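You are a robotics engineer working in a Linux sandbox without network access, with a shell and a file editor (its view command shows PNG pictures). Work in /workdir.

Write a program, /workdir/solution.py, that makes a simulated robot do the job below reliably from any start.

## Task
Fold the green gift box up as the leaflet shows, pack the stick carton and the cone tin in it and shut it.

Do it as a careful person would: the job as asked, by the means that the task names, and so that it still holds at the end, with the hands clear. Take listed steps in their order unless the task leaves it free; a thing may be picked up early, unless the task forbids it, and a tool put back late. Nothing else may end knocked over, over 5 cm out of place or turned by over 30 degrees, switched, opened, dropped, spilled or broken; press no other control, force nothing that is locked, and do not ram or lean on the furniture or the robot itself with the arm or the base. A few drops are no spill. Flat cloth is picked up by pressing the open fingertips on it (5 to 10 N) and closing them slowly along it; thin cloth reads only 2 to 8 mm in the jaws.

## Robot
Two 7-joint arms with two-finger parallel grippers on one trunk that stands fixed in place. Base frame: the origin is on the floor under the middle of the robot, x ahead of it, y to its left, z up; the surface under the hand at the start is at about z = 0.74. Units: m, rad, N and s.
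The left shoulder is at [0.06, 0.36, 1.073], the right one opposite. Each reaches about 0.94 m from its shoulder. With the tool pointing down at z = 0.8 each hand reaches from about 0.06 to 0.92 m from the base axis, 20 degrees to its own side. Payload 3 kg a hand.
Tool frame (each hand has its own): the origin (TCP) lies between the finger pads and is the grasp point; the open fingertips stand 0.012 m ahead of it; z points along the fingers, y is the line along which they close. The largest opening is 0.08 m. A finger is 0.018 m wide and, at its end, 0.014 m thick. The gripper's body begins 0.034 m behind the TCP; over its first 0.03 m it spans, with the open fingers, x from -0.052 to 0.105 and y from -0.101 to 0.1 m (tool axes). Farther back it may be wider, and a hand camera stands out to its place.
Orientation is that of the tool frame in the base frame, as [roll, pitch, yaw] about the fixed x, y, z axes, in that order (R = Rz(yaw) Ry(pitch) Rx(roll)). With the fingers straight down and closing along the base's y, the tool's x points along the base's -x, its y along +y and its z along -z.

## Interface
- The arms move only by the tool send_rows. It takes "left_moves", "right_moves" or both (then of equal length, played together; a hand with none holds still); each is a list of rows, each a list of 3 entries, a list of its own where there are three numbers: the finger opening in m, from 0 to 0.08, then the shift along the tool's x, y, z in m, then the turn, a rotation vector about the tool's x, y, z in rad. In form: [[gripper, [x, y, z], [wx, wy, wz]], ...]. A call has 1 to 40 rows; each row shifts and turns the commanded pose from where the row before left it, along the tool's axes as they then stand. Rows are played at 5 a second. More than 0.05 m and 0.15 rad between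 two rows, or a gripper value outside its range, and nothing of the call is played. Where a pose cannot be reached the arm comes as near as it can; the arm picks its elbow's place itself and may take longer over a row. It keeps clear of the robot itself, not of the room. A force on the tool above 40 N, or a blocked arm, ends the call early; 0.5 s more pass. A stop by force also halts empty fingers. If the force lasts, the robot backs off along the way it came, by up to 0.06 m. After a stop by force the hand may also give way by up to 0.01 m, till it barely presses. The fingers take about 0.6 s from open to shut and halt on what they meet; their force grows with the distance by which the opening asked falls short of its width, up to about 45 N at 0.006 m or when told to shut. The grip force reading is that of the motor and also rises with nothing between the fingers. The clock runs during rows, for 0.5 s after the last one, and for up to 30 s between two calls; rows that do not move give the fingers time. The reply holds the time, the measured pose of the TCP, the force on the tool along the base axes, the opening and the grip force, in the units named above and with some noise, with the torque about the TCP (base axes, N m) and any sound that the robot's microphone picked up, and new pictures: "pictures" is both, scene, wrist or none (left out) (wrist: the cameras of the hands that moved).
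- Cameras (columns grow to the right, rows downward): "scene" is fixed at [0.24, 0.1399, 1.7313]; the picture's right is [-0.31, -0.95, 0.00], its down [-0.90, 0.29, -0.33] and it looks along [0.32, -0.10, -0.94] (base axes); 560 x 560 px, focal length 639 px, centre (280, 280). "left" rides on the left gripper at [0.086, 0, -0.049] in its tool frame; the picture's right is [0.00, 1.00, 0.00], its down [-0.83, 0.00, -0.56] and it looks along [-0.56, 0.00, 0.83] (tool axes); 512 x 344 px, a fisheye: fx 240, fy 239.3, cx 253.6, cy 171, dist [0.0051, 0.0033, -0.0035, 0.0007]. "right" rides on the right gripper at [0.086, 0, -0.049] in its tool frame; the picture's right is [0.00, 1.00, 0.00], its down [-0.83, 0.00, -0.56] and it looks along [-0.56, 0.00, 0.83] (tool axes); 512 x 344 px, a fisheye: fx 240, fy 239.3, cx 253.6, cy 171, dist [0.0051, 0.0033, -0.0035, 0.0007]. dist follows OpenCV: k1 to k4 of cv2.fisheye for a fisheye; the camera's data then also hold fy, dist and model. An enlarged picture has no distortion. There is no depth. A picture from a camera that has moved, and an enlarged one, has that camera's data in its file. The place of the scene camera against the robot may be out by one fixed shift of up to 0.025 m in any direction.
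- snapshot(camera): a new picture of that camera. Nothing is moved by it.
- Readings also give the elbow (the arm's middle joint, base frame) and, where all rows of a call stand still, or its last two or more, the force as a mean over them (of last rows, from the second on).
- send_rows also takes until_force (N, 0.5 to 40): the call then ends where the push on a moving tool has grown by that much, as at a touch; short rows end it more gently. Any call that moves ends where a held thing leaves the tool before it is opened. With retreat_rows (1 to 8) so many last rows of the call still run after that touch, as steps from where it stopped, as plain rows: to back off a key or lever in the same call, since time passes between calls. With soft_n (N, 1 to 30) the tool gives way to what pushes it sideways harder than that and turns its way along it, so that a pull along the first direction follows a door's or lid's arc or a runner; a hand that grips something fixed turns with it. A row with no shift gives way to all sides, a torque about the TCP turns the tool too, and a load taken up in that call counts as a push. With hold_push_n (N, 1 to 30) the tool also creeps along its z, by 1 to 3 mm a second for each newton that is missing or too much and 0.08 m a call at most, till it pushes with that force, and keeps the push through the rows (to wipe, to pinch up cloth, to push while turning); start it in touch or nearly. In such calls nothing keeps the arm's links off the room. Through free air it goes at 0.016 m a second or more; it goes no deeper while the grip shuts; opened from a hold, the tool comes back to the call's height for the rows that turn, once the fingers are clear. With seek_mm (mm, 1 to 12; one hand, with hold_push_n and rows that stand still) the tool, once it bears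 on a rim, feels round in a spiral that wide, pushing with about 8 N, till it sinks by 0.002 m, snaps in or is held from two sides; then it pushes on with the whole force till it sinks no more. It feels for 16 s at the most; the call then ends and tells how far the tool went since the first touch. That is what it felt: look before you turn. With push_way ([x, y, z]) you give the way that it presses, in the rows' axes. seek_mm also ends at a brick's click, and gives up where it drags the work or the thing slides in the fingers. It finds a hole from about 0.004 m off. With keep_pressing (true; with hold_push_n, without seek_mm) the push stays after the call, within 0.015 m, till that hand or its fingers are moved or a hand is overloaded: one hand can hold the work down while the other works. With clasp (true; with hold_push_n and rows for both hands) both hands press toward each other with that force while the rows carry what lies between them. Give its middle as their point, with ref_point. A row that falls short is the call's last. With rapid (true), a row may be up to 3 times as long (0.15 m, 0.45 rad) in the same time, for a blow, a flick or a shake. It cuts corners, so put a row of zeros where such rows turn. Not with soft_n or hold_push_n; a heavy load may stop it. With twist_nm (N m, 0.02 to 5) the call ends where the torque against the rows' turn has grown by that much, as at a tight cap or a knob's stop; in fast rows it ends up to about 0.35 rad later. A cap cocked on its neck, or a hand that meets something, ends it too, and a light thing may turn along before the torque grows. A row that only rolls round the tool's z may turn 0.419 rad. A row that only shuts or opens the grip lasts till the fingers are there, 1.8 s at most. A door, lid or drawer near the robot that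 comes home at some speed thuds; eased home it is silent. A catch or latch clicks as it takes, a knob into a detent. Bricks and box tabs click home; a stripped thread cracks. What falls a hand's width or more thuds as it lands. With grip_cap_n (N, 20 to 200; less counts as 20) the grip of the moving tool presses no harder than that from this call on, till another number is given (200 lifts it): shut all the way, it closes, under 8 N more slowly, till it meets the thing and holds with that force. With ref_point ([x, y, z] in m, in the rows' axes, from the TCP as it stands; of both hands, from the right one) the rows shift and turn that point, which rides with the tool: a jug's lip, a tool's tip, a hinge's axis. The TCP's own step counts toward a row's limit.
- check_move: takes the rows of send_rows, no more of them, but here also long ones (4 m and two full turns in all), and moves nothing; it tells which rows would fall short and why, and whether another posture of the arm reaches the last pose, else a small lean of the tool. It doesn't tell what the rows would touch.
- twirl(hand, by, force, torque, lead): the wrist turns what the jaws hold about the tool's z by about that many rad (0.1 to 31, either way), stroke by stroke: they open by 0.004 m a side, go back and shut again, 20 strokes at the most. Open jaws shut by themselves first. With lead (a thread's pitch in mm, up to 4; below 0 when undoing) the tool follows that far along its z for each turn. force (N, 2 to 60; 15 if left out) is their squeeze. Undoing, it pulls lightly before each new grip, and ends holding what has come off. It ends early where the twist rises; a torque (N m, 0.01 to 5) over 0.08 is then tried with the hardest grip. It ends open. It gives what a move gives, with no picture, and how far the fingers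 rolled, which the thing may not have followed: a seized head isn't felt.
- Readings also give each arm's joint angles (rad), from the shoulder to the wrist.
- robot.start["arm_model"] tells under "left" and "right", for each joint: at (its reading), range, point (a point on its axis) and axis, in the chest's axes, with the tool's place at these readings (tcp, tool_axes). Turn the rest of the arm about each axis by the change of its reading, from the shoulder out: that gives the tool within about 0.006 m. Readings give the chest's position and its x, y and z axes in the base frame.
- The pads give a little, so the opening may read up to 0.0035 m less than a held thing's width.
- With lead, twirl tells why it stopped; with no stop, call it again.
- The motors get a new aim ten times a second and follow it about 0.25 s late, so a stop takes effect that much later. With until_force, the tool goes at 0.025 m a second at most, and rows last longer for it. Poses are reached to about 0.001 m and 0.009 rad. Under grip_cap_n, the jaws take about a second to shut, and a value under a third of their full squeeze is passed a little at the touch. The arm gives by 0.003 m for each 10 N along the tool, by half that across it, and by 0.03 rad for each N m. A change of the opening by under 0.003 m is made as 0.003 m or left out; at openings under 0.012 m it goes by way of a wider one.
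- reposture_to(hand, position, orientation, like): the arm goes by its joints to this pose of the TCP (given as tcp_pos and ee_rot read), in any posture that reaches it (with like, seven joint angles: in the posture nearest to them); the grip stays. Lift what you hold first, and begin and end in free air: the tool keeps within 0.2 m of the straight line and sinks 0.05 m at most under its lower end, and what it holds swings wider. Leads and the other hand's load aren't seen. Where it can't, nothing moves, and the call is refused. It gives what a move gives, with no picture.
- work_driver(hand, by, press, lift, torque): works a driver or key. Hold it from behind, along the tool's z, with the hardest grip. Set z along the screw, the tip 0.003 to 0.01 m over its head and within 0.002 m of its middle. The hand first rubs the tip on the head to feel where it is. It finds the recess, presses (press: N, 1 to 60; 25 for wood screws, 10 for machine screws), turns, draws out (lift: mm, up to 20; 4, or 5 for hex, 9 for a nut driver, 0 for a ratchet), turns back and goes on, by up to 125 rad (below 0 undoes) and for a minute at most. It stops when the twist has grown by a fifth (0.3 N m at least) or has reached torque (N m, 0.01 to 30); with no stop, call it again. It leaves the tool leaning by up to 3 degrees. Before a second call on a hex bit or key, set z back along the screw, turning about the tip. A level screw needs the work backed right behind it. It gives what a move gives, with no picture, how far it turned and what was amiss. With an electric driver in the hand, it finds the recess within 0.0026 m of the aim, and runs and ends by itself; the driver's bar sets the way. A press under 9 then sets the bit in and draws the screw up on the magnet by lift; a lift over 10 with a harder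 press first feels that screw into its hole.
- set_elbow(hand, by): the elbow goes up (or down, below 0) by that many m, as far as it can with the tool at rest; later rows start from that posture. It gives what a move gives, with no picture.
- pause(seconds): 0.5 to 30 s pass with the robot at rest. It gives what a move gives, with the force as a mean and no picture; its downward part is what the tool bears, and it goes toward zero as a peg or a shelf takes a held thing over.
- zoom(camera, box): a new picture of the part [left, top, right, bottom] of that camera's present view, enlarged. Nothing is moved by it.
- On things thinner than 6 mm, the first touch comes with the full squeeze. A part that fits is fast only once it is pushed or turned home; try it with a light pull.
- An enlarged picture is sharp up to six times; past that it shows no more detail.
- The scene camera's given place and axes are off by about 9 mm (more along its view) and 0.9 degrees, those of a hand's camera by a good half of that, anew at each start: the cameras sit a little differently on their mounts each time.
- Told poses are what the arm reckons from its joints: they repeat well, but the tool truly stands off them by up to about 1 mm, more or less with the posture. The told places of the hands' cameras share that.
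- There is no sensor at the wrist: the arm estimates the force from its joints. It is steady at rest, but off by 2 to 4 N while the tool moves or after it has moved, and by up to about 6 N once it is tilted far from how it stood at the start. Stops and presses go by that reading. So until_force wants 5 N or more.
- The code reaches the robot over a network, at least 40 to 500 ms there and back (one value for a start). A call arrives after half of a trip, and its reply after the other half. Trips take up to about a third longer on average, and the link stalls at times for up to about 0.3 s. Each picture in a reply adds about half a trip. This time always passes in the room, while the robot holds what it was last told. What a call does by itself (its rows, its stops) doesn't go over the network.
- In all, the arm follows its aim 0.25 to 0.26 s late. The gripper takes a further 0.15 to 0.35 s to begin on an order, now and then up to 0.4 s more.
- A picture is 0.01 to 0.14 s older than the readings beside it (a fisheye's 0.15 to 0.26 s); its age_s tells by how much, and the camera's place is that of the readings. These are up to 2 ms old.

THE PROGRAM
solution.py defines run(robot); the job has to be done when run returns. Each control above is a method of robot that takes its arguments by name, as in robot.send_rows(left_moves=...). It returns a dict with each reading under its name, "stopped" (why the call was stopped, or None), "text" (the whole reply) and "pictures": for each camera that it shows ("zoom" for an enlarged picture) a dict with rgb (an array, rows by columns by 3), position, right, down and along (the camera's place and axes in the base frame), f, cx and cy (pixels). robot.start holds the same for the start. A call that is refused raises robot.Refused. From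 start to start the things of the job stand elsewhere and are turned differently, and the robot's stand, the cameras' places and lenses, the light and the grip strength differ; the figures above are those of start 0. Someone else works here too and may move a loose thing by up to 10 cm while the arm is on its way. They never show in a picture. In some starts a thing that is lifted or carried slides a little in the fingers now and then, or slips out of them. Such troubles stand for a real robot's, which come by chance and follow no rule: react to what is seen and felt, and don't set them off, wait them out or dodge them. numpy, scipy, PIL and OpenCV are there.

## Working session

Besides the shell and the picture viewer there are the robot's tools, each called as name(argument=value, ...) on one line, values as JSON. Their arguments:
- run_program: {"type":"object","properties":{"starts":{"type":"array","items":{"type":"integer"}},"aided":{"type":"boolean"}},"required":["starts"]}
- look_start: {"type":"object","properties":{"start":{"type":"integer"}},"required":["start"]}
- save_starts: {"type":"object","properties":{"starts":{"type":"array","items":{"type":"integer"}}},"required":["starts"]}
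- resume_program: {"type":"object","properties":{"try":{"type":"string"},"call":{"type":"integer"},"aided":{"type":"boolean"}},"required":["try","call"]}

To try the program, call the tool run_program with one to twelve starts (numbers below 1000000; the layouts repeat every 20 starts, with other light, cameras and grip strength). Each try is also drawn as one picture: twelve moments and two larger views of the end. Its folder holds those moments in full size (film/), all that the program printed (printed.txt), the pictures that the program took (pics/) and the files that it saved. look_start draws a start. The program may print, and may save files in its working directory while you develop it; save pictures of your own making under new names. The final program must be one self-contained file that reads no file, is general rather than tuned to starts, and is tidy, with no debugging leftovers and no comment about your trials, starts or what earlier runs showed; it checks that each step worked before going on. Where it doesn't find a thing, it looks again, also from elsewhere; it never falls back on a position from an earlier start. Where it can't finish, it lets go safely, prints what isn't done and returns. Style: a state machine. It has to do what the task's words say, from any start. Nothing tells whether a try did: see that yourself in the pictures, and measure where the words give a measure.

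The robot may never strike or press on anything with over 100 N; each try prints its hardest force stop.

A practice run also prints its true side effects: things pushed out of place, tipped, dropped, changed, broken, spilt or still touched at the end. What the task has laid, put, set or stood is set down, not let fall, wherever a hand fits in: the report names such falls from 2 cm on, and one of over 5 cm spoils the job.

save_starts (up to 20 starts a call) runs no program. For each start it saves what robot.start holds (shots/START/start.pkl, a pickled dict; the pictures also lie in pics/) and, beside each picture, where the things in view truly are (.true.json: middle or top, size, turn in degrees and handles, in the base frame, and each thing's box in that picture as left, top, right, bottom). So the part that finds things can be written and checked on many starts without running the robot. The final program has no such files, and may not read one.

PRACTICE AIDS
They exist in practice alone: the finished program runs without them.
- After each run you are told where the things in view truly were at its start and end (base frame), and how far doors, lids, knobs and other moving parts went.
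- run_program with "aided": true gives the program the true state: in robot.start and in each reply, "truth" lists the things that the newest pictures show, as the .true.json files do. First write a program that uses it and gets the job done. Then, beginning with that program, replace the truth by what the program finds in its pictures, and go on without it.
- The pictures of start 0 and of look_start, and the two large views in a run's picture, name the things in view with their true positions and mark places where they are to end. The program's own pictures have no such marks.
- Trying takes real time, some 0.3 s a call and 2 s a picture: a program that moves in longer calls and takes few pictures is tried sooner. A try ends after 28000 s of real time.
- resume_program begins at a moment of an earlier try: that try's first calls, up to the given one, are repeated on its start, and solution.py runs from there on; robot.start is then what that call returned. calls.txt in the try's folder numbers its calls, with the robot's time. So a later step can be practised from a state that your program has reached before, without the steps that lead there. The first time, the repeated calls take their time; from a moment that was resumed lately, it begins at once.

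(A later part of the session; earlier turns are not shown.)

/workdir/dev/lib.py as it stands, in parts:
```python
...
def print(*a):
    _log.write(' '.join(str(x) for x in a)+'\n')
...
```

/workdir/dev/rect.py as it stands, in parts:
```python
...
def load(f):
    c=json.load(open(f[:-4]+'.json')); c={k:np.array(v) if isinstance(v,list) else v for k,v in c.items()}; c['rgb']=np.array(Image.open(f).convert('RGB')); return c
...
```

```bash
cd /workdir; cat $(ls -d runs/* | tail -1)/log.txt
```

```text
[pin] t=42.5 l: e=[ 6.2 -1.9 11.6] a=1.2 F=[ 3.6  0.4 24.5] w=69.4 r: e=[-0.1  0.6  0.1] a=0.3 F=[ 0.8  1.7 -0.2] w=0.0
free fw 17.0 tilt 0 e [-0.1  0.5 -0.2] F [ 0.5 -0.6 -0.5] tip [  24.5 -117.1    8.8] pinF [ 3.4 -0.1 24.2]
-109 11 fw 20.1 tilt 0 e [-1.   0.9 -0.2] F [-3.3  0.6 -0.3] tip [  24.1 -110.    10.8] pinF [ 3.8  0.  24.2]
-104 16 fw 26.3 tilt 0 e [-3.3  0.8  0.5] F [-8.8 -1.   1.5] tip [  24.1 -107.3   16.5] pinF [ 4.1  0.2 23.9]
-98 21 fw 36.9 tilt 0 e [-1.5  1.1  0.1] F [-5.3  1.  -1.4] tip [ 23.8 -99.5  21.1] pinF [ 4.3 -0.3 24.2]
-91 25 fw 43.4 tilt 0 e [-4.   1.2  1.3] F [-12.2  -1.    4.9] tip [ 23.6 -94.9  26.4] pinF [ 4.6 -0.3 23.9]
-82 28 fw 52.3 tilt 0 e [-6.   1.2  4.8] F [-18.2  -4.   16.4] tip [ 23.6 -87.9  32.9] pinF [ 5.4 -0.3 23.2]
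-72 29 fw 64.4 tilt 0 e [-2.1  1.1 -0.1] F [-3.8  1.1  0. ] tip [ 23.9 -74.   29. ] pinF [ 4.4 -0.5 24.1]
-63 27 fw 72.3 tilt 0 e [-2.8  1.1  0.2] F [-8.1  0.4 -0.2] tip [ 23.8 -65.8  27.2] pinF [ 4.7 -0.3 24.2]
-57 25 fw 80.2 tilt 0 e [-4.6  1.6  0.8] F [-14.5  -0.3   1.7] tip [ 23.2 -61.5  25.9] pinF [ 8.  -1.1 23.6]
-50 24 fw 86.4 tilt 0 e [-6.8  1.6  1.1] F [-21.4  -1.5   1.5] tip [ 23.1 -56.6  25.4] pinF [11.5 -0.5 24.4]
-45 24 fw 91.1 tilt 0 e [-7.9  2.3  1.2] F [-26.3  -1.4   0.1] tip [ 22.4 -52.6  25.6] pinF [16.8  0.  24.4]
-48 24 fw 88.0 tilt 0 e [-6.   2.2  0.7] F [-19.9   0.3  -0.1] tip [ 22.6 -53.8  25. ] pinF [15.2  0.4 24.7]
-51 24 fw 83.3 tilt 0 e [-4.9  2.1  0. ] F [-14.8   2.4  -2.3] tip [ 22.7 -55.7  24.2] pinF [12.8 -0.9 25.2]
-55 24 fw 78.2 tilt 0 e [-2.8  2.  -0.5] F [-7.6  4.2 -4.2] tip [ 22.9 -57.7  23.6] pinF [11.7 -1.3 25.3]
-60 24 fw 72.0 tilt 0 e [-0.9  1.1  0.3] F [-2.7 -0.2 -2.8] tip [ 23.9 -60.9  24.3] pinF [ 9.   0.  24.3]
-66 24 fw 66.7 tilt 0 e [-0.1  0.7  0. ] F [-1.8  0.7  0.1] tip [ 24.3 -66.1  24. ] pinF [ 8.   0.2 25. ]
later fw 67.1 tilt 0 e [-0.2  0.6  0.2] F [-2.1  0.4  0.7] tip [ 24.4 -66.2  24.2] pinF [ 6.8 -0.4 25.2]
```

```bash
cd /workdir; ls; ls dev; cat dev/lib.py dev/lib2.py dev/st.py
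```

```text
__pycache__
dev
pics
runs
shots
solution.py
start0
tmp
e1.py
e10.py
e11.py
e12.py
e13.py
e14.py
e15.py
e16.py
e2.py
e3.py
e4.py
e5.py
e6.py
e7.py
e8.py
e9.py
lib.py
lib2.py
mk.sh
rect.py
res.sh
sheet.py
st.py
top.py
import numpy as np, cv2
from scipy.spatial.transform import Rotation as Rot
from PIL import Image
np.set_printoptions(precision=4, suppress=True, linewidth=160)
TZ=0.74
def Rx(d): return Rot.from_euler('x',d,degrees=True).as_matrix()
def Ry(d): return Rot.from_euler('y',d,degrees=True).as_matrix()
def Rz(d): return Rot.from_euler('z',d,degrees=True).as_matrix()
DOWN=np.diag([-1.,1.,-1.])
def V(*a): return np.array(a,float)
class Abort(Exception): pass
class Bot:
    strict=False
    def __init__(s,robot):
        s.r=robot; s.last=robot.start; s.cmd={}; s.g={}; s.T={}; s.n=0
        for h in ('left','right'):
            s.sync(h); s.g[h]=min(0.08,max(0,robot.start[h+'_width']))
        s.take(robot.start)
    def take(s,r):
        for t in r.get('truth',[]) or []:
            s.T[t['name'].replace('green gift box ','')]=t
    def pose(s,h):
        return np.array(s.last[h+'_tcp_pos']), Rot.from_euler('xyz',s.last[h+'_ee_rot']).as_matrix()
    def sync(s,h): s.cmd[h]=s.pose(h)
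    def F(s,h): return np.array(s.last[h+'_force'])
    def rows(s,h,poses):
        p,R=s.cmd[h]; out=[]
        for q,Q,g in poses:
            out.append([float(g),(R.T@(q-p)).tolist(),Rot.from_matrix(R.T@Q).as_rotvec().tolist()]); p,R=q,Q
        return out
    def path(s,keys,step=0.04,turn=0.13):
        """keys: list of dicts hand->(p,R,g)"""
        cur={h:(*s.cmd[h],s.g[h]) for h in s.cmd}
        hs=[h for h in ('left','right') if any(h in k for k in keys)]
        out={h:[] for h in hs}
        for k in keys:
            n=k.get('n',1); tg={}
            for h in hs:
                t=k.get(h,cur[h]); t=tuple(t[i] if i<len(t) and t[i] is not None else cur[h][i] for i in range(3)); tg[h]=t
                n=max(n,int(np.ceil(np.linalg.norm(t[0]-cur[h][0])/k.get('step',step)-1e-6)),int(np.ceil(Rot.from_matrix(cur[h][1].T@t[1]).magnitude()/turn-1e-6)))
            for h in hs:
                a,b=cur[h],tg[h]; w=Rot.from_matrix(a[1].T@b[1]).as_rotvec()
                for i in range(1,n+1):
                    out[h].append((a[0]+(b[0]-a[0])*i/n,a[1]@Rot.from_rotvec(w*i/n).as_matrix(),b[2]))
                cur[h]=b
        return out
    def go(s,keys,step=0.04,turn=0.13,**kw):
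        if isinstance(keys,dict): keys=[keys]
        P=s.path(keys,step,turn); n=len(next(iter(P.values())))
        for i in range(0,n,40):
            a={h+'_moves':s.rows(h,P[h][i:i+40]) for h in P}
            r=s.r.send_rows(**a,**kw); s.last=r; s.take(r); s.n+=1
            for h in P:
                q=P[h][i:i+40][-1]; s.cmd[h]=q[:2]; s.g[h]=q[2]
            ex=s.notes(r)
            if ex: print('NOTE',ex[:400])
            if r['stopped'] or 'short' in ex or 'ended' in ex:
                for h in (s.cmd if r['stopped'] and 'limit' in r['stopped'] else P): s.sync(h)
                if s.strict and 'until_force' not in kw: s.show('ABORT'); raise Abort()
                break
        return r
    def notes(s,r):
        return ' | '.join(l for l in r['text'].split('\n') if l and not l.startswith(('time:','left_','right_','chest','left joints allow','right joints allow','stops so far')) and 'picture' not in l[:12])
    def check(s,keys):
        if isinstance(keys,dict): keys=[keys]
        P=s.path(keys,9,9)
        return s.r.check_move(**{h+'_moves':s.rows(h,P[h]) for h in P})
    def show(s,tag=''):
        o=f"[{tag}] t={s.last['time']:.1f}"
        for h in ('left','right'):
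            p,R=s.pose(h); e=(p-s.cmd[h][0])*1000
            o+=f" {h[0]}: e={np.round(e,1)} a={np.degrees(Rot.from_matrix(R.T@s.cmd[h][1]).magnitude()):.1f} F={np.round(s.F(h),1)} w={s.last[h+'_width']*1000:.1f}"
        print(o)
    def zoom(s,p,half,cam='scene'):
        c=s.r.start['pictures']['scene'] if 'scene' in (s.r.start.get('pictures') or {}) else s.scene()
        d=p-c['position']; z=d@c['along']; u=c['cx']+c['f']*(d@c['right'])/z; v=c['cy']+c['f']*(d@c['down'])/z; w=c['f']*half/z
        r=s.r.zoom(camera='scene',box=[int(max(0,u-w)),int(max(0,v-w)),int(min(560,u+w)),int(min(560,v+w))]); s.take(r); return r
    def scene(s):
        if not hasattr(s,'_sc'): s._sc=s.r.snapshot(camera='scene')['pictures']['scene']
        return s._sc
    def snap(s,cam='scene'):
        r=s.r.snapshot(camera=cam); s.take(r); return r
    def angles(s,r):
        print('   ang:',{t['name'].replace('green gift box ',''):t['now'] for t in r.get('truth',[]) if 'now' in t and abs(t['now'])>0.5}, [(t['centre'],t['yaw'],t.get('tilt')) for t in r.get('truth',[]) if t['name']=='green gift box'])
class Frame:
    def __init__(s,c,yaw): s.o=V(c[0],c[1],TZ); s.R=Rz(yaw); s.yaw=yaw
    def p(s,x,y,z): return s.o+s.R@V(x,y,z)/1000
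    def inv(s,p): return s.R.T@(p-s.o)*1000
    def tool(s,cam_az,lean_az=0,lean=0):
        """fingers down, camera towards azimuth cam_az (box frame), then body leaning towards lean_az"""
        R=Rz(cam_az)@np.diag([1.,-1.,-1.])
        ax=V(-np.sin(np.radians(lean_az)),np.cos(np.radians(lean_az)),0)
        return s.R@Rot.from_rotvec(ax*np.radians(lean)).as_matrix()@R
def boxframe(b):
    t=b.T['green gift box']; return Frame(t['centre'],t['yaw'])
def tip(p,R,off=(0,0,12)):
    return p-R@np.array(off)/1000
_log=open('log.txt','w',buffering=1)
def print(*a):
    _log.write(' '.join(str(x) for x in a)+'\n')
def cs(d): return np.cos(np.radians(d)),np.sin(np.radians(d))
# ---- dev additions
PIV={'front wall':(0,-56.5),'back wall':(0,56.5),'left outer wall':(-108.2,0),'right outer wall':(108.2,0),'green gift box':(0,0)}
FLATPIV={'lid':(0,117.7),'tuck flap':(0,227.5),'left wall top':(-169.4,0),'right wall top':(169.4,0),'left inner wall':(-176.1,0),'right inner wall':(176.1,0)}
def tdict(r): return {t['name'].replace('green gift box ',''):t for t in r.get('truth',[])}
def fit_truth(T,flat=False):
    P=dict(PIV); 
    if flat: P.update(FLATPIV)
    a=[];c=[]
    for k,v in P.items():
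        if k in T: a.append(v); c.append((T[k].get('pivot') or T[k]['centre'])[:2])
    a=np.array(a)/1000; c=np.array(c)
    if len(a)<3: 
        t=T['green gift box']; return Frame(t['centre'],t['yaw'])
    A=a-a.mean(0); C=c-c.mean(0); th=np.arctan2((A[:,0]*C[:,1]-A[:,1]*C[:,0]).sum(),(A*C).sum())
    R=np.array([[np.cos(th),-np.sin(th)],[np.sin(th),np.cos(th)]]); o=c.mean(0)-R@a.mean(0)
    return Frame(o,np.degrees(th))
def H(B,pt,az,fwd=0,side=0,off=(0,0,-12),g=None):
    """tool pose: point off (upright hand axes = box axes) at pt; fwd leans to -Y, side to +X"""
    L=Rx(fwd)@Ry(side)
    return (B.p(*(np.array(pt,float)-L@np.array(off,float))),B.R@L@Rz(az)@np.diag([1.,-1.,-1.]),None if g is None else g/1000)
def inb(b,B,h,off=(0,0,12)):
    p,R=b.pose(h); return B.inv(p+R@np.array(off)/1000)
def rep(b,r,tag,B=None):
    b.show(tag); T=tdict(r)
    short=lambda k:''.join(w[0] for w in k.split()) if k!='lid' else 'lid'
    s=' '.join(f"{short(k)}={t['now']:.0f}" for k,t in sorted(T.items()) if 'now' in t and abs(t['now'])>1.5)
    if 'green gift box' in T:
        t=T['green gift box']; F=fit_truth(T)
        s+=f" | box {np.round(B.inv(F.o)[:2],1) if B else F.o} dyaw {F.yaw-(B.yaw if B else 0):.1f} z {t['centre'][2]} tilt {t.get('tilt')}"
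    print('     ',s)
def look(b,cam='scene',flat=False):
    r=b.snap(cam); return fit_truth(tdict(r),flat),r
def view(b,B,tag,half=0.25,c=(0,40,40)):
    r=b.zoom(B.p(*c),half); rep(b,r,tag,B); return r
SG={'left':-1,'right':1}
def cage(b,B,G):
    def K(F,x,y,z): return {h:H(F,(s*x,y,z),-90,0,0,(-s*14,0,-12),0) for h,s in SG.items()}
    b.go([K(B,165,133,90),K(B,165,133,8),{**K(B,165,133,-1.5),'n':4},{'left':(None,),'n':1}]); b.show('table')
    z={h:inb(b,B,h)[2] for h in SG}; print(z); z=np.mean(list(z.values()))+0.9
    b.go([{**K(B,165,133,z),'n':1},{**K(B,127,123.5,z),'step':0.008}]); b.show('caged')
    n=int(np.ceil(max(np.linalg.norm(B.p(s*127,123,0)-G.p(s*127,123,0)) for s in (-1,1))/0.01))
    ks=[]
    for i in range(1,n+1):
        t=i/n; F=Frame(B.o+(G.o-B.o)*t,B.yaw+(G.yaw-B.yaw)*t); ks.append(K(F,127,123.5,z))
    b.go(ks); b.show('moved')
    b.go([{**K(G,140,127,z+1),'n':2},K(G,160,127,120)])
def chk(b,tag,keys):
    r=b.check(keys); print('CHECK',tag,r['text'][:230].replace('\n',' | '))
def shift(P,d): return (P[0]+d,)+tuple(P[1:])
def pin(b,B,h,pt,az,fwd=0,side=0,g=60,depth=12,high=100,z0=3,bias=(0,0)):
    """bias: force in N that the hand puts on the work, box axes"""
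    x,y=pt; z=z0+9*abs(np.sin(np.radians(fwd))); P=lambda z:H(B,(x,y,z),az,fwd,side,g=g)
    w=V(0.06,-0.36*SG[h],0)-P(z)[0]; w[2]=0; w=V(0.00050,0.00028,0)*w/np.linalg.norm(w)
    C=V(0.00042,0.00030,0); f=B.R@V(*bias,0)
    b.go(([{h:P(high)}] if high else [])+[{h:P(z+10)},{h:P(z+2.5),'n':2},{h:P(z),'n':2},{h:shift(P(z-2.5),2.5*w),'n':2},{h:shift(P(z-depth),depth*w+C*f),'n':3},{h:(None,),'n':2}]); b.show('pin')
    b.pinned=(h,P(z+3))
def unpin(b,up=None):
    h,P=b.pinned; b.go([{h:P,'n':3}]+([{h:shift(P,V(0,0,up/1000))}] if up else []))
def lift(b,B,h,hinge,u,L,az,half,lean,end,r_end,g=0,push=4.4,high=60,lean0=0,thick=18):
    u=V(*u,0); o=V(*hinge,0); off=-half*u+V(0,0,-12)
    P=lambda r,z,ln=lean0: H(B,o+r*u+V(0,0,z),az,-u[1]*ln,u[0]*ln,off,g)
    zz=thick*np.sin(np.radians(lean0))
    b.go([{h:P(L+7,high)},{h:P(L+5,10)},{h:P(L+4,zz+2.5),'n':2},{h:P(L+4,zz-1.5),'n':4},{h:(None,)}])
    z=zz-1.5+(b.pose(h)[0]-b.cmd[h][0])[2]*1000-0.3
    r=L-3; b.go([{h:P(L+3,z+0.5)},{h:P(r,z),'n':5},{h:(None,)}])
    for i in range(3):
        e=(b.pose(h)[0]-b.cmd[h][0])@(B.R@u)*1000
        print('   edge z %.1f r %.1f e %.1f F'%(z,r,e),b.F(h))
        if e>1.6: break
        r-=2; b.go([{h:P(r,z),'n':2},{h:(None,)}])
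    o=o+(r+e-L)*u; r0=L-push; ks=[{h:P(r0,z)}]
    for a in [1,2.5,4.5,7,10,14,18,23,29,35]+list(range(42,end,7))+[end,end]:
        c,s=cs(a); rr=np.interp(a,[25,65],[r0,r_end]); t=np.interp(a,[40,70],[0,1.5])
        ks.append({h:P(rr*c+t*s,np.interp(a,[0,40],[z,1.5])+rr*s-t*c,np.interp(a,[8,55],[lean0,lean]))})
    return ks,P
def front(b,B):
    b.go({'right':H(B,(130,-130,130),-90,g=0),'left':H(B,(-20,25,130),-90,-20,g=70)})
    pin(b,B,'left',(0,25),-90,fwd=-20,g=70,high=0,bias=(0,-2.2))
    ks,P=lift(b,B,'right',(35,-56.5),(0,-1),60.2,-90,9,28,113,45)
    r=b.go(ks[:9],pictures='wrist'); rep(b,r,'23',B)
    r=b.go(ks[9:],pictures='wrist'); rep(b,r,'113',B)
    b.go([{'right':P(20,50,28),'step':0.01},{'right':P(45,100,20)}]); view(b,B,'front')
    unpin(b,90)
def back(b,B):
    b.go([{'left':H(B,(-15,-12,110),-90,12)},{'right':H(B,(230,-60,150),-90)},{'right':H(B,(200,200,130),-90)}])
    pin(b,B,'left',(-15,-12),-90,fwd=12,g=70,high=0,bias=(0,2.2))
    h='right'
    ks,P=lift(b,B,h,(20,227.5),(0,1),54.1,-90,9,8,95,40,high=90)
    r=b.go(ks[:9],pictures='wrist'); rep(b,r,'23',B)
    r=b.go(ks[9:],pictures='wrist'); rep(b,r,'95',B)
    b.go([{h:P(22,45,8),'step':0.01},{h:P(22,90,0)}])
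    def G(y,z,g=None,fwd=0): return H(B,(25,y,z+38),0,fwd,10,(0,0,0),g)
    b.go([{h:G(227.5,70,60)},{h:G(227.5,2.5)},{h:(None,None,0.0),'n':6}]); view(b,B,'tuck pinched')
    def D(al,be): return G(56.5+61.2*cs(al)[0]+109.8*cs(be)[0],1.5+61.2*cs(al)[1]+109.8*cs(be)[1])
    b.go([{h:D(a,c)} for a,c in ((2,2),(5,4),(9,6),(14,8),(20,9),(27,9),(35,9),(45,8),(45,8))]); view(b,B,'45')
    b.go([{h:D(a,c)} for a,c in ((55,7),(65,6),(75,5),(85,4),(95,2),(104,1),(113,0),(113,0))]); view(b,B,'113')
    b.go([{h:D(a,0)} for a in (106,98,91,91)]+[{h:(None,None,0.06),'n':4},{h:shift(D(91,0),V(0,0,0.06))}]); view(b,B,'rest')
```

```bash
cd /workdir/dev; cat mk.sh res.sh; cat e15.py e16.py; cat top.py; ls /workdir/tmp | head -50
```

```text
#!/bin/bash
cd /workdir/dev; cat lib.py lib2.py "$@" > ../solution.py; python3 -m py_compile ../solution.py
#!/bin/bash
cd /workdir; d=$(ls -d runs/* | sort | tail -1); cat $d/log.txt; python3 dev/sheet.py last "${1:-*zoom*}" "${2:-:}" ${3:-3} ${4:-420}
def squeeze(b,B,spec,push,angs,tag):
    def P(h,r,z,ln=0):
        hinge,u,L,az,g,top=spec[h]; u=V(*u,0)
        return H(B,V(*hinge,0)+r*u+V(0,0,z),az,-u[1]*ln,u[0]*ln,-9*u+V(0,0,-12),g)
    K=lambda dr,z,**k:{**{h:P(h,spec[h][2]+dr,z[h] if isinstance(z,dict) else z) for h in spec},**k}
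    b.go([K(12,60),K(8,10),K(8,2.5,n=2),K(8,-1.5,n=4),K(8,-1.5)])
    z={h:-1.5+(b.pose(h)[0]-b.cmd[h][0])[2]*1000+0.2 for h in spec}
    b.go([K(3,z,n=2),K(-push,z,n=int(push+3)),K(-push,z)]); b.show('squeezed')
    def A(h,a):
        a=min(a,spec[h][5]); c,s=cs(a); r=spec[h][2]-np.interp(a,[0,15,60],[push,push-0.8,3]); t=1.5-z[h]
        return P(h,r*c+t*s,1.5+r*s-t*c)
    for S in angs:
        b.go([{h:A(h,a) for h in spec} for a in S+S[-1:]]); view(b,B,tag+f' {S[-1]}',half=0.3)
    b.go([{h:shift(A(h,999),V(0,0,0.008)) for h in spec},{h:shift(A(h,999),V(0,0,0.06)) for h in spec}])
def run(robot):
    b=Bot(robot); B,r=look(b,flat=True)
    b.go({'right':H(B,(150,-130,130),-90,g=60),'left':H(B,(-150,290,130),-90,g=60)})
    squeeze(b,B,{'right':((0,-56.5),(0,-1),60.2,-90,60,114),'left':((0,227.5),(0,1),54.1,-90,60,100)},4,[[1,2.5,4.5,7,10,14,18,22,26],[30,35,40],[45,50,55,60],[66,72,78,84],[90,96,102,108,114]],'Y')
    view(b,B,'end',half=0.3)
def run(robot):
    b=Bot(robot); B,r=look(b,flat=True); h='right'; b.strict=True
    b.go({'right':H(B,(25,-135,80),-90,20,g=0),'left':H(B,(10,25,130),-90,-20,g=70)})
    pin(b,B,'left',(10,25),-90,fwd=-20,g=70,high=0,bias=(0,-4))
    def P(y,z,ln=22): return H(B,(25,y,z),-90,ln,0,(0,9,-12),0)
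    def M(tag,keys):
        r=b.go(keys+[{h:(None,),'n':2}],pictures='wrist'); T=tdict(r); e=(b.pose(h)[0]-b.cmd[h][0])*1000
        print(tag,'fw',T['front wall']['now'],'tilt',T.get('green gift box',{}).get('tilt'),'e',np.round(e,1),'F',b.F(h),'tip',np.round(B.inv(b.pose(h)[0]+b.pose(h)[1]@V(-0.009,0,0.012)),1),'pinF',b.F('left'))
    try:
        M('free',[{h:P(-117,9)}])
        for y,z in ((-109,11),(-104,16),(-98,21),(-91,25),(-82,28),(-72,29),(-63,27),(-57,25),(-50,24),(-45,24),(-48,24),(-51,24),(-55,24),(-60,24),(-66,24)):
            M(f'{y} {z}',[{h:P(y,z),'n':3}])
        robot.pause(seconds=10); M('later',[])
    except Abort: view(b,B,'abort')
import pickle,numpy as np,cv2
from PIL import Image,ImageDraw
def project(c,P):
    d=P-c['position']; x,y,z=d@c['right'],d@c['down'],d@c['along']
    if c.get('model')=='fisheye':
        r=np.hypot(x,y)+1e-12; t=np.arctan2(r,z); k=c['dist']; td=t*(1+k[0]*t**2+k[1]*t**4+k[2]*t**6+k[3]*t**8)
        return c['cx']+c['f']*td*x/r, c['cy']+c['fy']*td*y/r
    return c['cx']+c['f']*x/z, c['cy']+c['f']*y/z
def top(c,x0=0.2,x1=1.0,y0=-0.7,y1=0.7,s=0.004,z=0.74):
    X,Y=np.meshgrid(np.arange(x1,x0,-s),np.arange(y1,y0,-s),indexing='ij')
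    u,v=project(c,np.stack([X,Y,X*0+z],-1))
    return cv2.remap(c['rgb'],u.astype('f4'),v.astype('f4'),cv2.INTER_LINEAR)
if __name__=='__main__':
    W=Image.new('RGB',(350*4,200*5))
    for i in range(20):
        d=pickle.load(open(f'shots/{i}/start.pkl','rb'))
        im=Image.fromarray(top(d['pictures']['scene'])); D=ImageDraw.Draw(im)
        for x in (0.3,0.4,0.7): D.line([(0,(1-x)/0.004),(350,(1-x)/0.004)],fill=(255,255,0) if x!=0.4 else (0,255,255))
        D.line([(175,0),(175,200)],fill=(255,255,0)); D.text((3,3),str(i),fill=(255,0,0))
        W.paste(im,(350*(i%4),200*(i//4)))
    W.save('tmp/tops.png')
blank.png
geo.py
hand.png
hand.py
leaf.png
outl.py
r.png
scenes0.png
scenes12.png
scenes18.png
scenes6.png
sheet.png
tops.png
```

View /workdir/tmp/leaf.png

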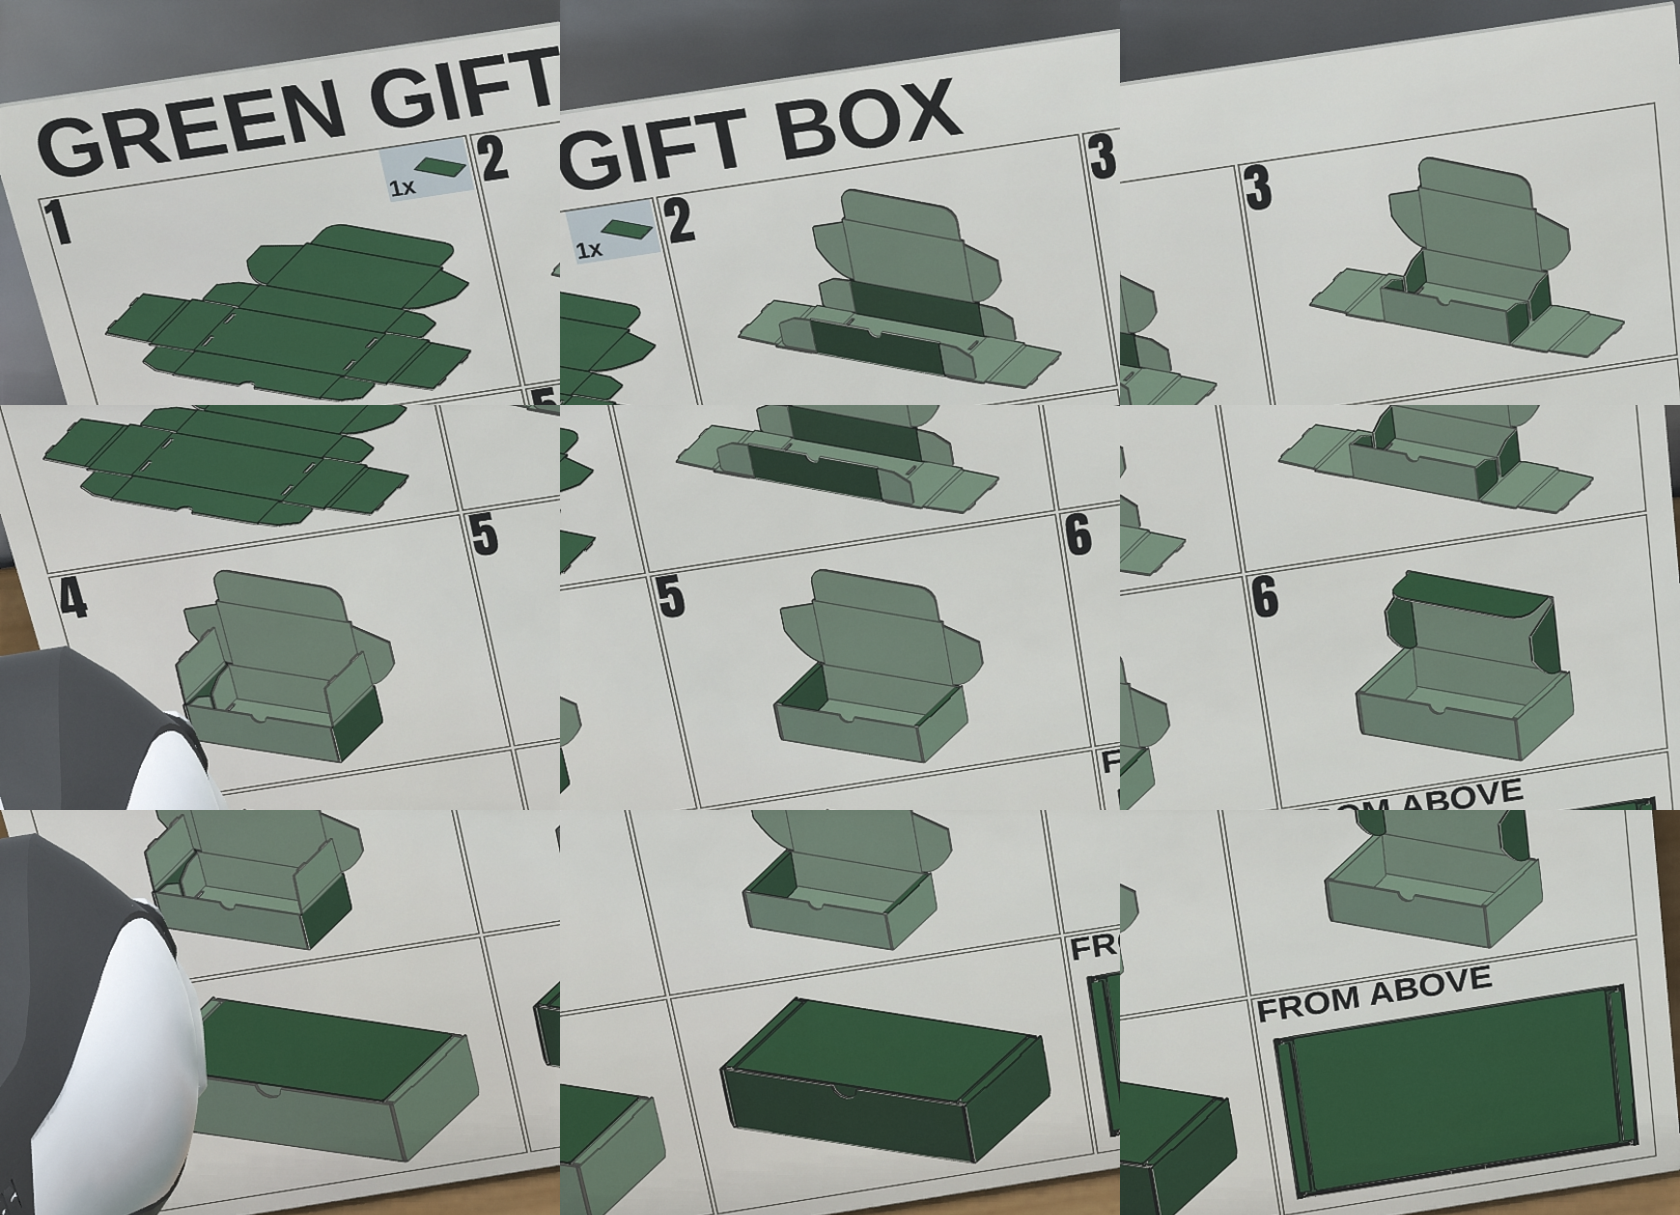

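View /workdir/tmp/tops.png

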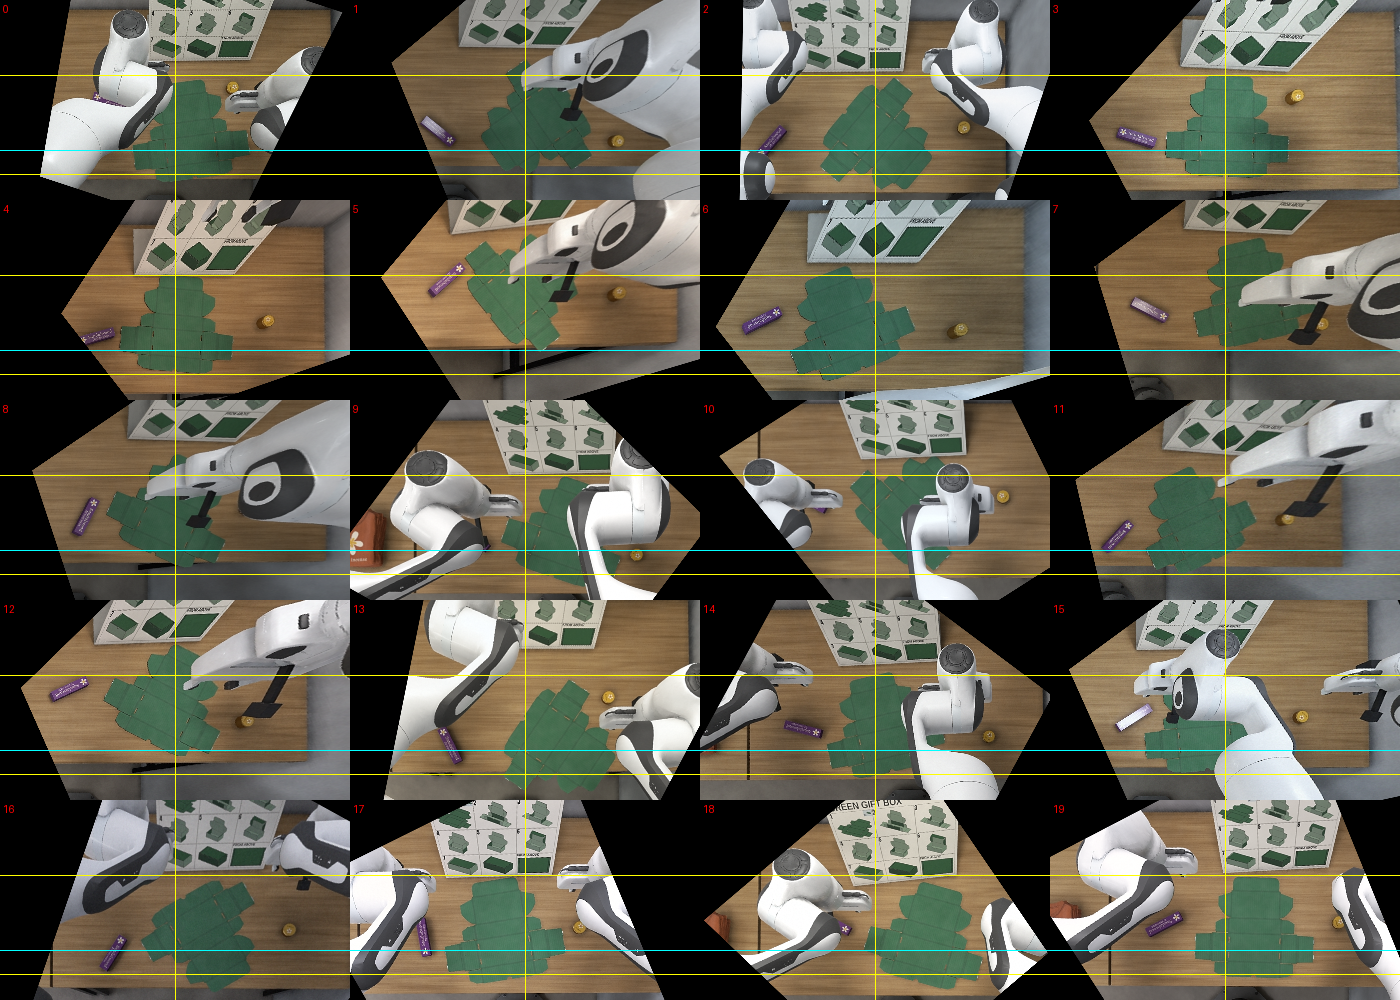

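View /workdir/tmp/hand.png

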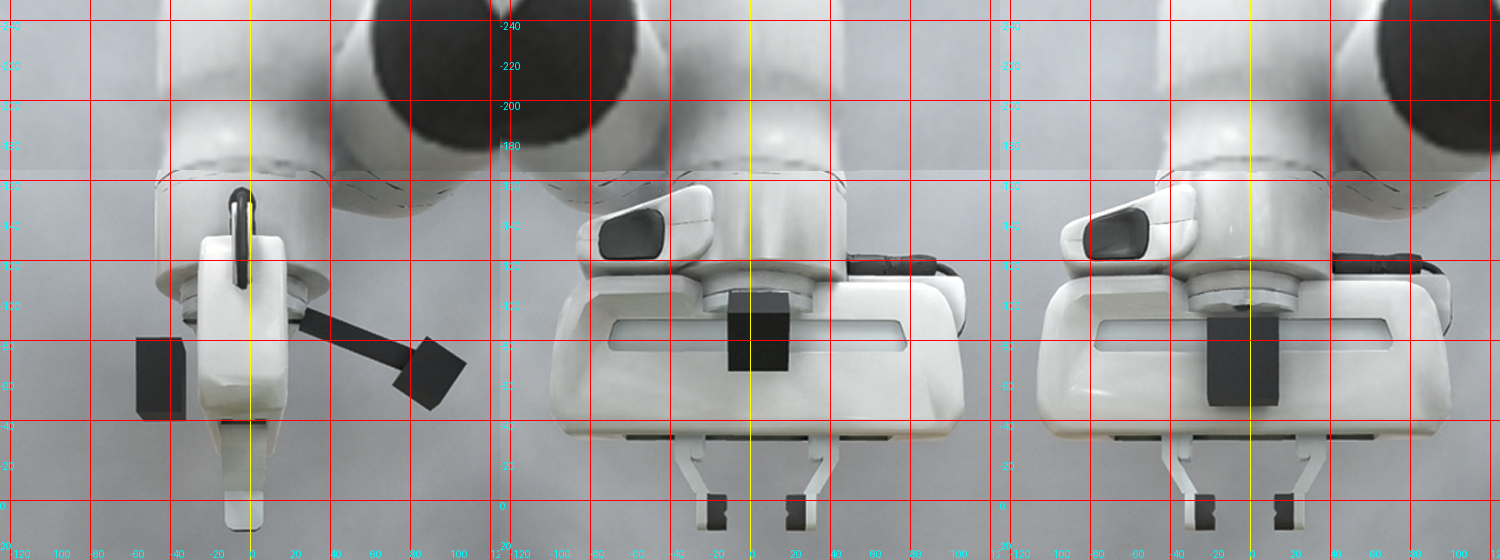

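```bash
cd /workdir; ls runs; cat runs/028*/log.txt; python3 - <<'E'
import pickle,json
d=pickle.load(open('shots/3/start.pkl','rb'))
print(d.keys())
print(json.dumps(d['arm_model'])[:3000])
E
ls shots/3 shots/3/pics; python3 -c "
import json
for t in json.load(open('shots/3/pics/000_scene.true.json')): print(t)
" 2>/dev/null | cut -c1-420 | head -30
```

```text
002_start2
003_start4
004_start4
005_start4
006_start4
007_start4
008_start4
009_start4
010_start4
011_start4
012_start4
013_start2
014_start3
015_start3
016_start3
017_start3
018_start3
019_start3
020_start4
021_start4
022_start3
023_start3
024_start3
025_start3
026_start3
027_start3
028_start3
[pin] t=42.5 l: e=[ 6.2 -1.9 11.6] a=1.2 F=[ 3.6  0.4 24.5] w=69.4 r: e=[-0.1  0.6  0.1] a=0.3 F=[ 0.8  1.7 -0.2] w=0.0
free fw 17.0 tilt 0 e [-0.1  0.5 -0.2] F [ 0.5 -0.6 -0.5] tip [  24.5 -117.1    8.8] pinF [ 3.4 -0.1 24.2]
-109 11 fw 20.1 tilt 0 e [-1.   0.9 -0.2] F [-3.3  0.6 -0.3] tip [  24.1 -110.    10.8] pinF [ 3.8  0.  24.2]
-104 16 fw 26.3 tilt 0 e [-3.3  0.8  0.5] F [-8.8 -1.   1.5] tip [  24.1 -107.3   16.5] pinF [ 4.1  0.2 23.9]
-98 21 fw 36.9 tilt 0 e [-1.5  1.1  0.1] F [-5.3  1.  -1.4] tip [ 23.8 -99.5  21.1] pinF [ 4.3 -0.3 24.2]
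-91 25 fw 43.4 tilt 0 e [-4.   1.2  1.3] F [-12.2  -1.    4.9] tip [ 23.6 -94.9  26.4] pinF [ 4.6 -0.3 23.9]
-82 28 fw 52.3 tilt 0 e [-6.   1.2  4.8] F [-18.2  -4.   16.4] tip [ 23.6 -87.9  32.9] pinF [ 5.4 -0.3 23.2]
-72 29 fw 64.4 tilt 0 e [-2.1  1.1 -0.1] F [-3.8  1.1  0. ] tip [ 23.9 -74.   29. ] pinF [ 4.4 -0.5 24.1]
-63 27 fw 72.3 tilt 0 e [-2.8  1.1  0.2] F [-8.1  0.4 -0.2] tip [ 23.8 -65.8  27.2] pinF [ 4.7 -0.3 24.2]
-57 25 fw 80.2 tilt 0 e [-4.6  1.6  0.8] F [-14.5  -0.3   1.7] tip [ 23.2 -61.5  25.9] pinF [ 8.  -1.1 23.6]
-50 24 fw 86.4 tilt 0 e [-6.8  1.6  1.1] F [-21.4  -1.5   1.5] tip [ 23.1 -56.6  25.4] pinF [11.5 -0.5 24.4]
-45 24 fw 91.1 tilt 0 e [-7.9  2.3  1.2] F [-26.3  -1.4   0.1] tip [ 22.4 -52.6  25.6] pinF [16.8  0.  24.4]
-48 24 fw 88.0 tilt 0 e [-6.   2.2  0.7] F [-19.9   0.3  -0.1] tip [ 22.6 -53.8  25. ] pinF [15.2  0.4 24.7]
-51 24 fw 83.3 tilt 0 e [-4.9  2.1  0. ] F [-14.8   2.4  -2.3] tip [ 22.7 -55.7  24.2] pinF [12.8 -0.9 25.2]
-55 24 fw 78.2 tilt 0 e [-2.8  2.  -0.5] F [-7.6  4.2 -4.2] tip [ 22.9 -57.7  23.6] pinF [11.7 -1.3 25.3]
-60 24 fw 72.0 tilt 0 e [-0.9  1.1  0.3] F [-2.7 -0.2 -2.8] tip [ 23.9 -60.9  24.3] pinF [ 9.   0.  24.3]
-66 24 fw 66.7 tilt 0 e [-0.1  0.7  0. ] F [-1.8  0.7  0.1] tip [ 24.3 -66.1  24. ] pinF [ 8.   0.2 25. ]
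later fw 67.1 tilt 0 e [-0.2  0.6  0.2] F [-2.1  0.4  0.7] tip [ 24.4 -66.2  24.2] pinF [ 6.8 -0.4 25.2]
dict_keys(['stopped', 'text', 'time', 'left_tcp_pos', 'left_ee_rot', 'left_force', 'left_ft_torque', 'left_width', 'left_finger_force', 'left_joint angles', 'left_elbow', 'right_tcp_pos', 'right_ee_rot', 'right_force', 'right_ft_torque', 'right_width', 'right_finger_force', 'right_joint angles', 'right_elbow', 'chest position', 'chest axes', 'pictures', 'arm_model'])
{"left": {"at": [0.05899, -0.01641, 0.04416, 2.13925, 0.0007, 1.01892, 0.1021], "range": [[-2.86234, 2.86234], [-1.72788, 1.72788], [-2.86234, 2.86234], [0.10472, 3.03687], [-2.86234, 2.86234], [-0.57596, 3.12414], [-3.64774, 2.07694]], "point": [[0.06, 0.36, 0.0], [0.06, 0.36, 0.0], [0.0548, 0.3603, 0.316], [0.1369, 0.3518, 0.3173], [0.5051, 0.3138, 0.1862], [0.5051, 0.3138, 0.1862], [0.5926, 0.3048, 0.0792]], "axis": [[0.0, 0.0, -1.0], [0.0589, 0.9983, 0.0], [0.0165, -0.001, -0.9999], [0.1028, 0.9947, 0.0007], [-0.847, 0.0872, 0.5244], [0.1024, 0.9947, 0.0001], [0.0001, -0.0001, 1.0]], "slides": [false, false, false, false, false, false, false], "tcp": [0.5926, 0.3049, -0.0208], "tool_axes": [[-1.0, 0.0005, 0.0001], [0.0005, 1.0, 0.0001], [-0.0001, 0.0001, -1.0]]}, "right": {"at": [0.40125, 0.00559, 0.06964, 2.15129, -0.00087, 0.98419, 0.47054], "range": [[-2.86234, 2.86234], [-1.72788, 1.72788], [-2.86234, 2.86234], [0.10472, 3.03687], [-2.86234, 2.86234], [-0.57596, 3.12414], [-3.64774, 2.07694]], "point": [[0.06, -0.36, 0.0], [0.06, -0.36, 0.0], [0.0616, -0.3593, 0.316], [0.1351, -0.3219, 0.3155], [0.4609, -0.156, 0.1719], [0.4609, -0.156, 0.1719], [0.5393, -0.116, 0.0649]], "axis": [[0.0, 0.0, 1.0], [-0.3906, 0.9206, 0.0], [0.0051, 0.0022, 1.0], [-0.4537, 0.8911, 0.0004], [0.7423, 0.3782, -0.5531],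 [-0.4541, 0.8909, -0.0003], [0.0006, 0.0, -1.0]], "slides": [false, false, false, false, false, false, false], "tcp": [0.5394, -0.116, -0.0351], "tool_axes": [[-1.0, -0.0009, -0.0006], [-0.0009, 1.0, 0.0], [0.0006, 0.0, -1.0]]}}
shots/3:
pics
start.pkl

shots/3/pics:
000_left.json
000_left.png
000_left.true.json
000_right.json
000_right.png
000_right.true.json
000_scene.json
000_scene.png
000_scene.true.json
time_s
things
```

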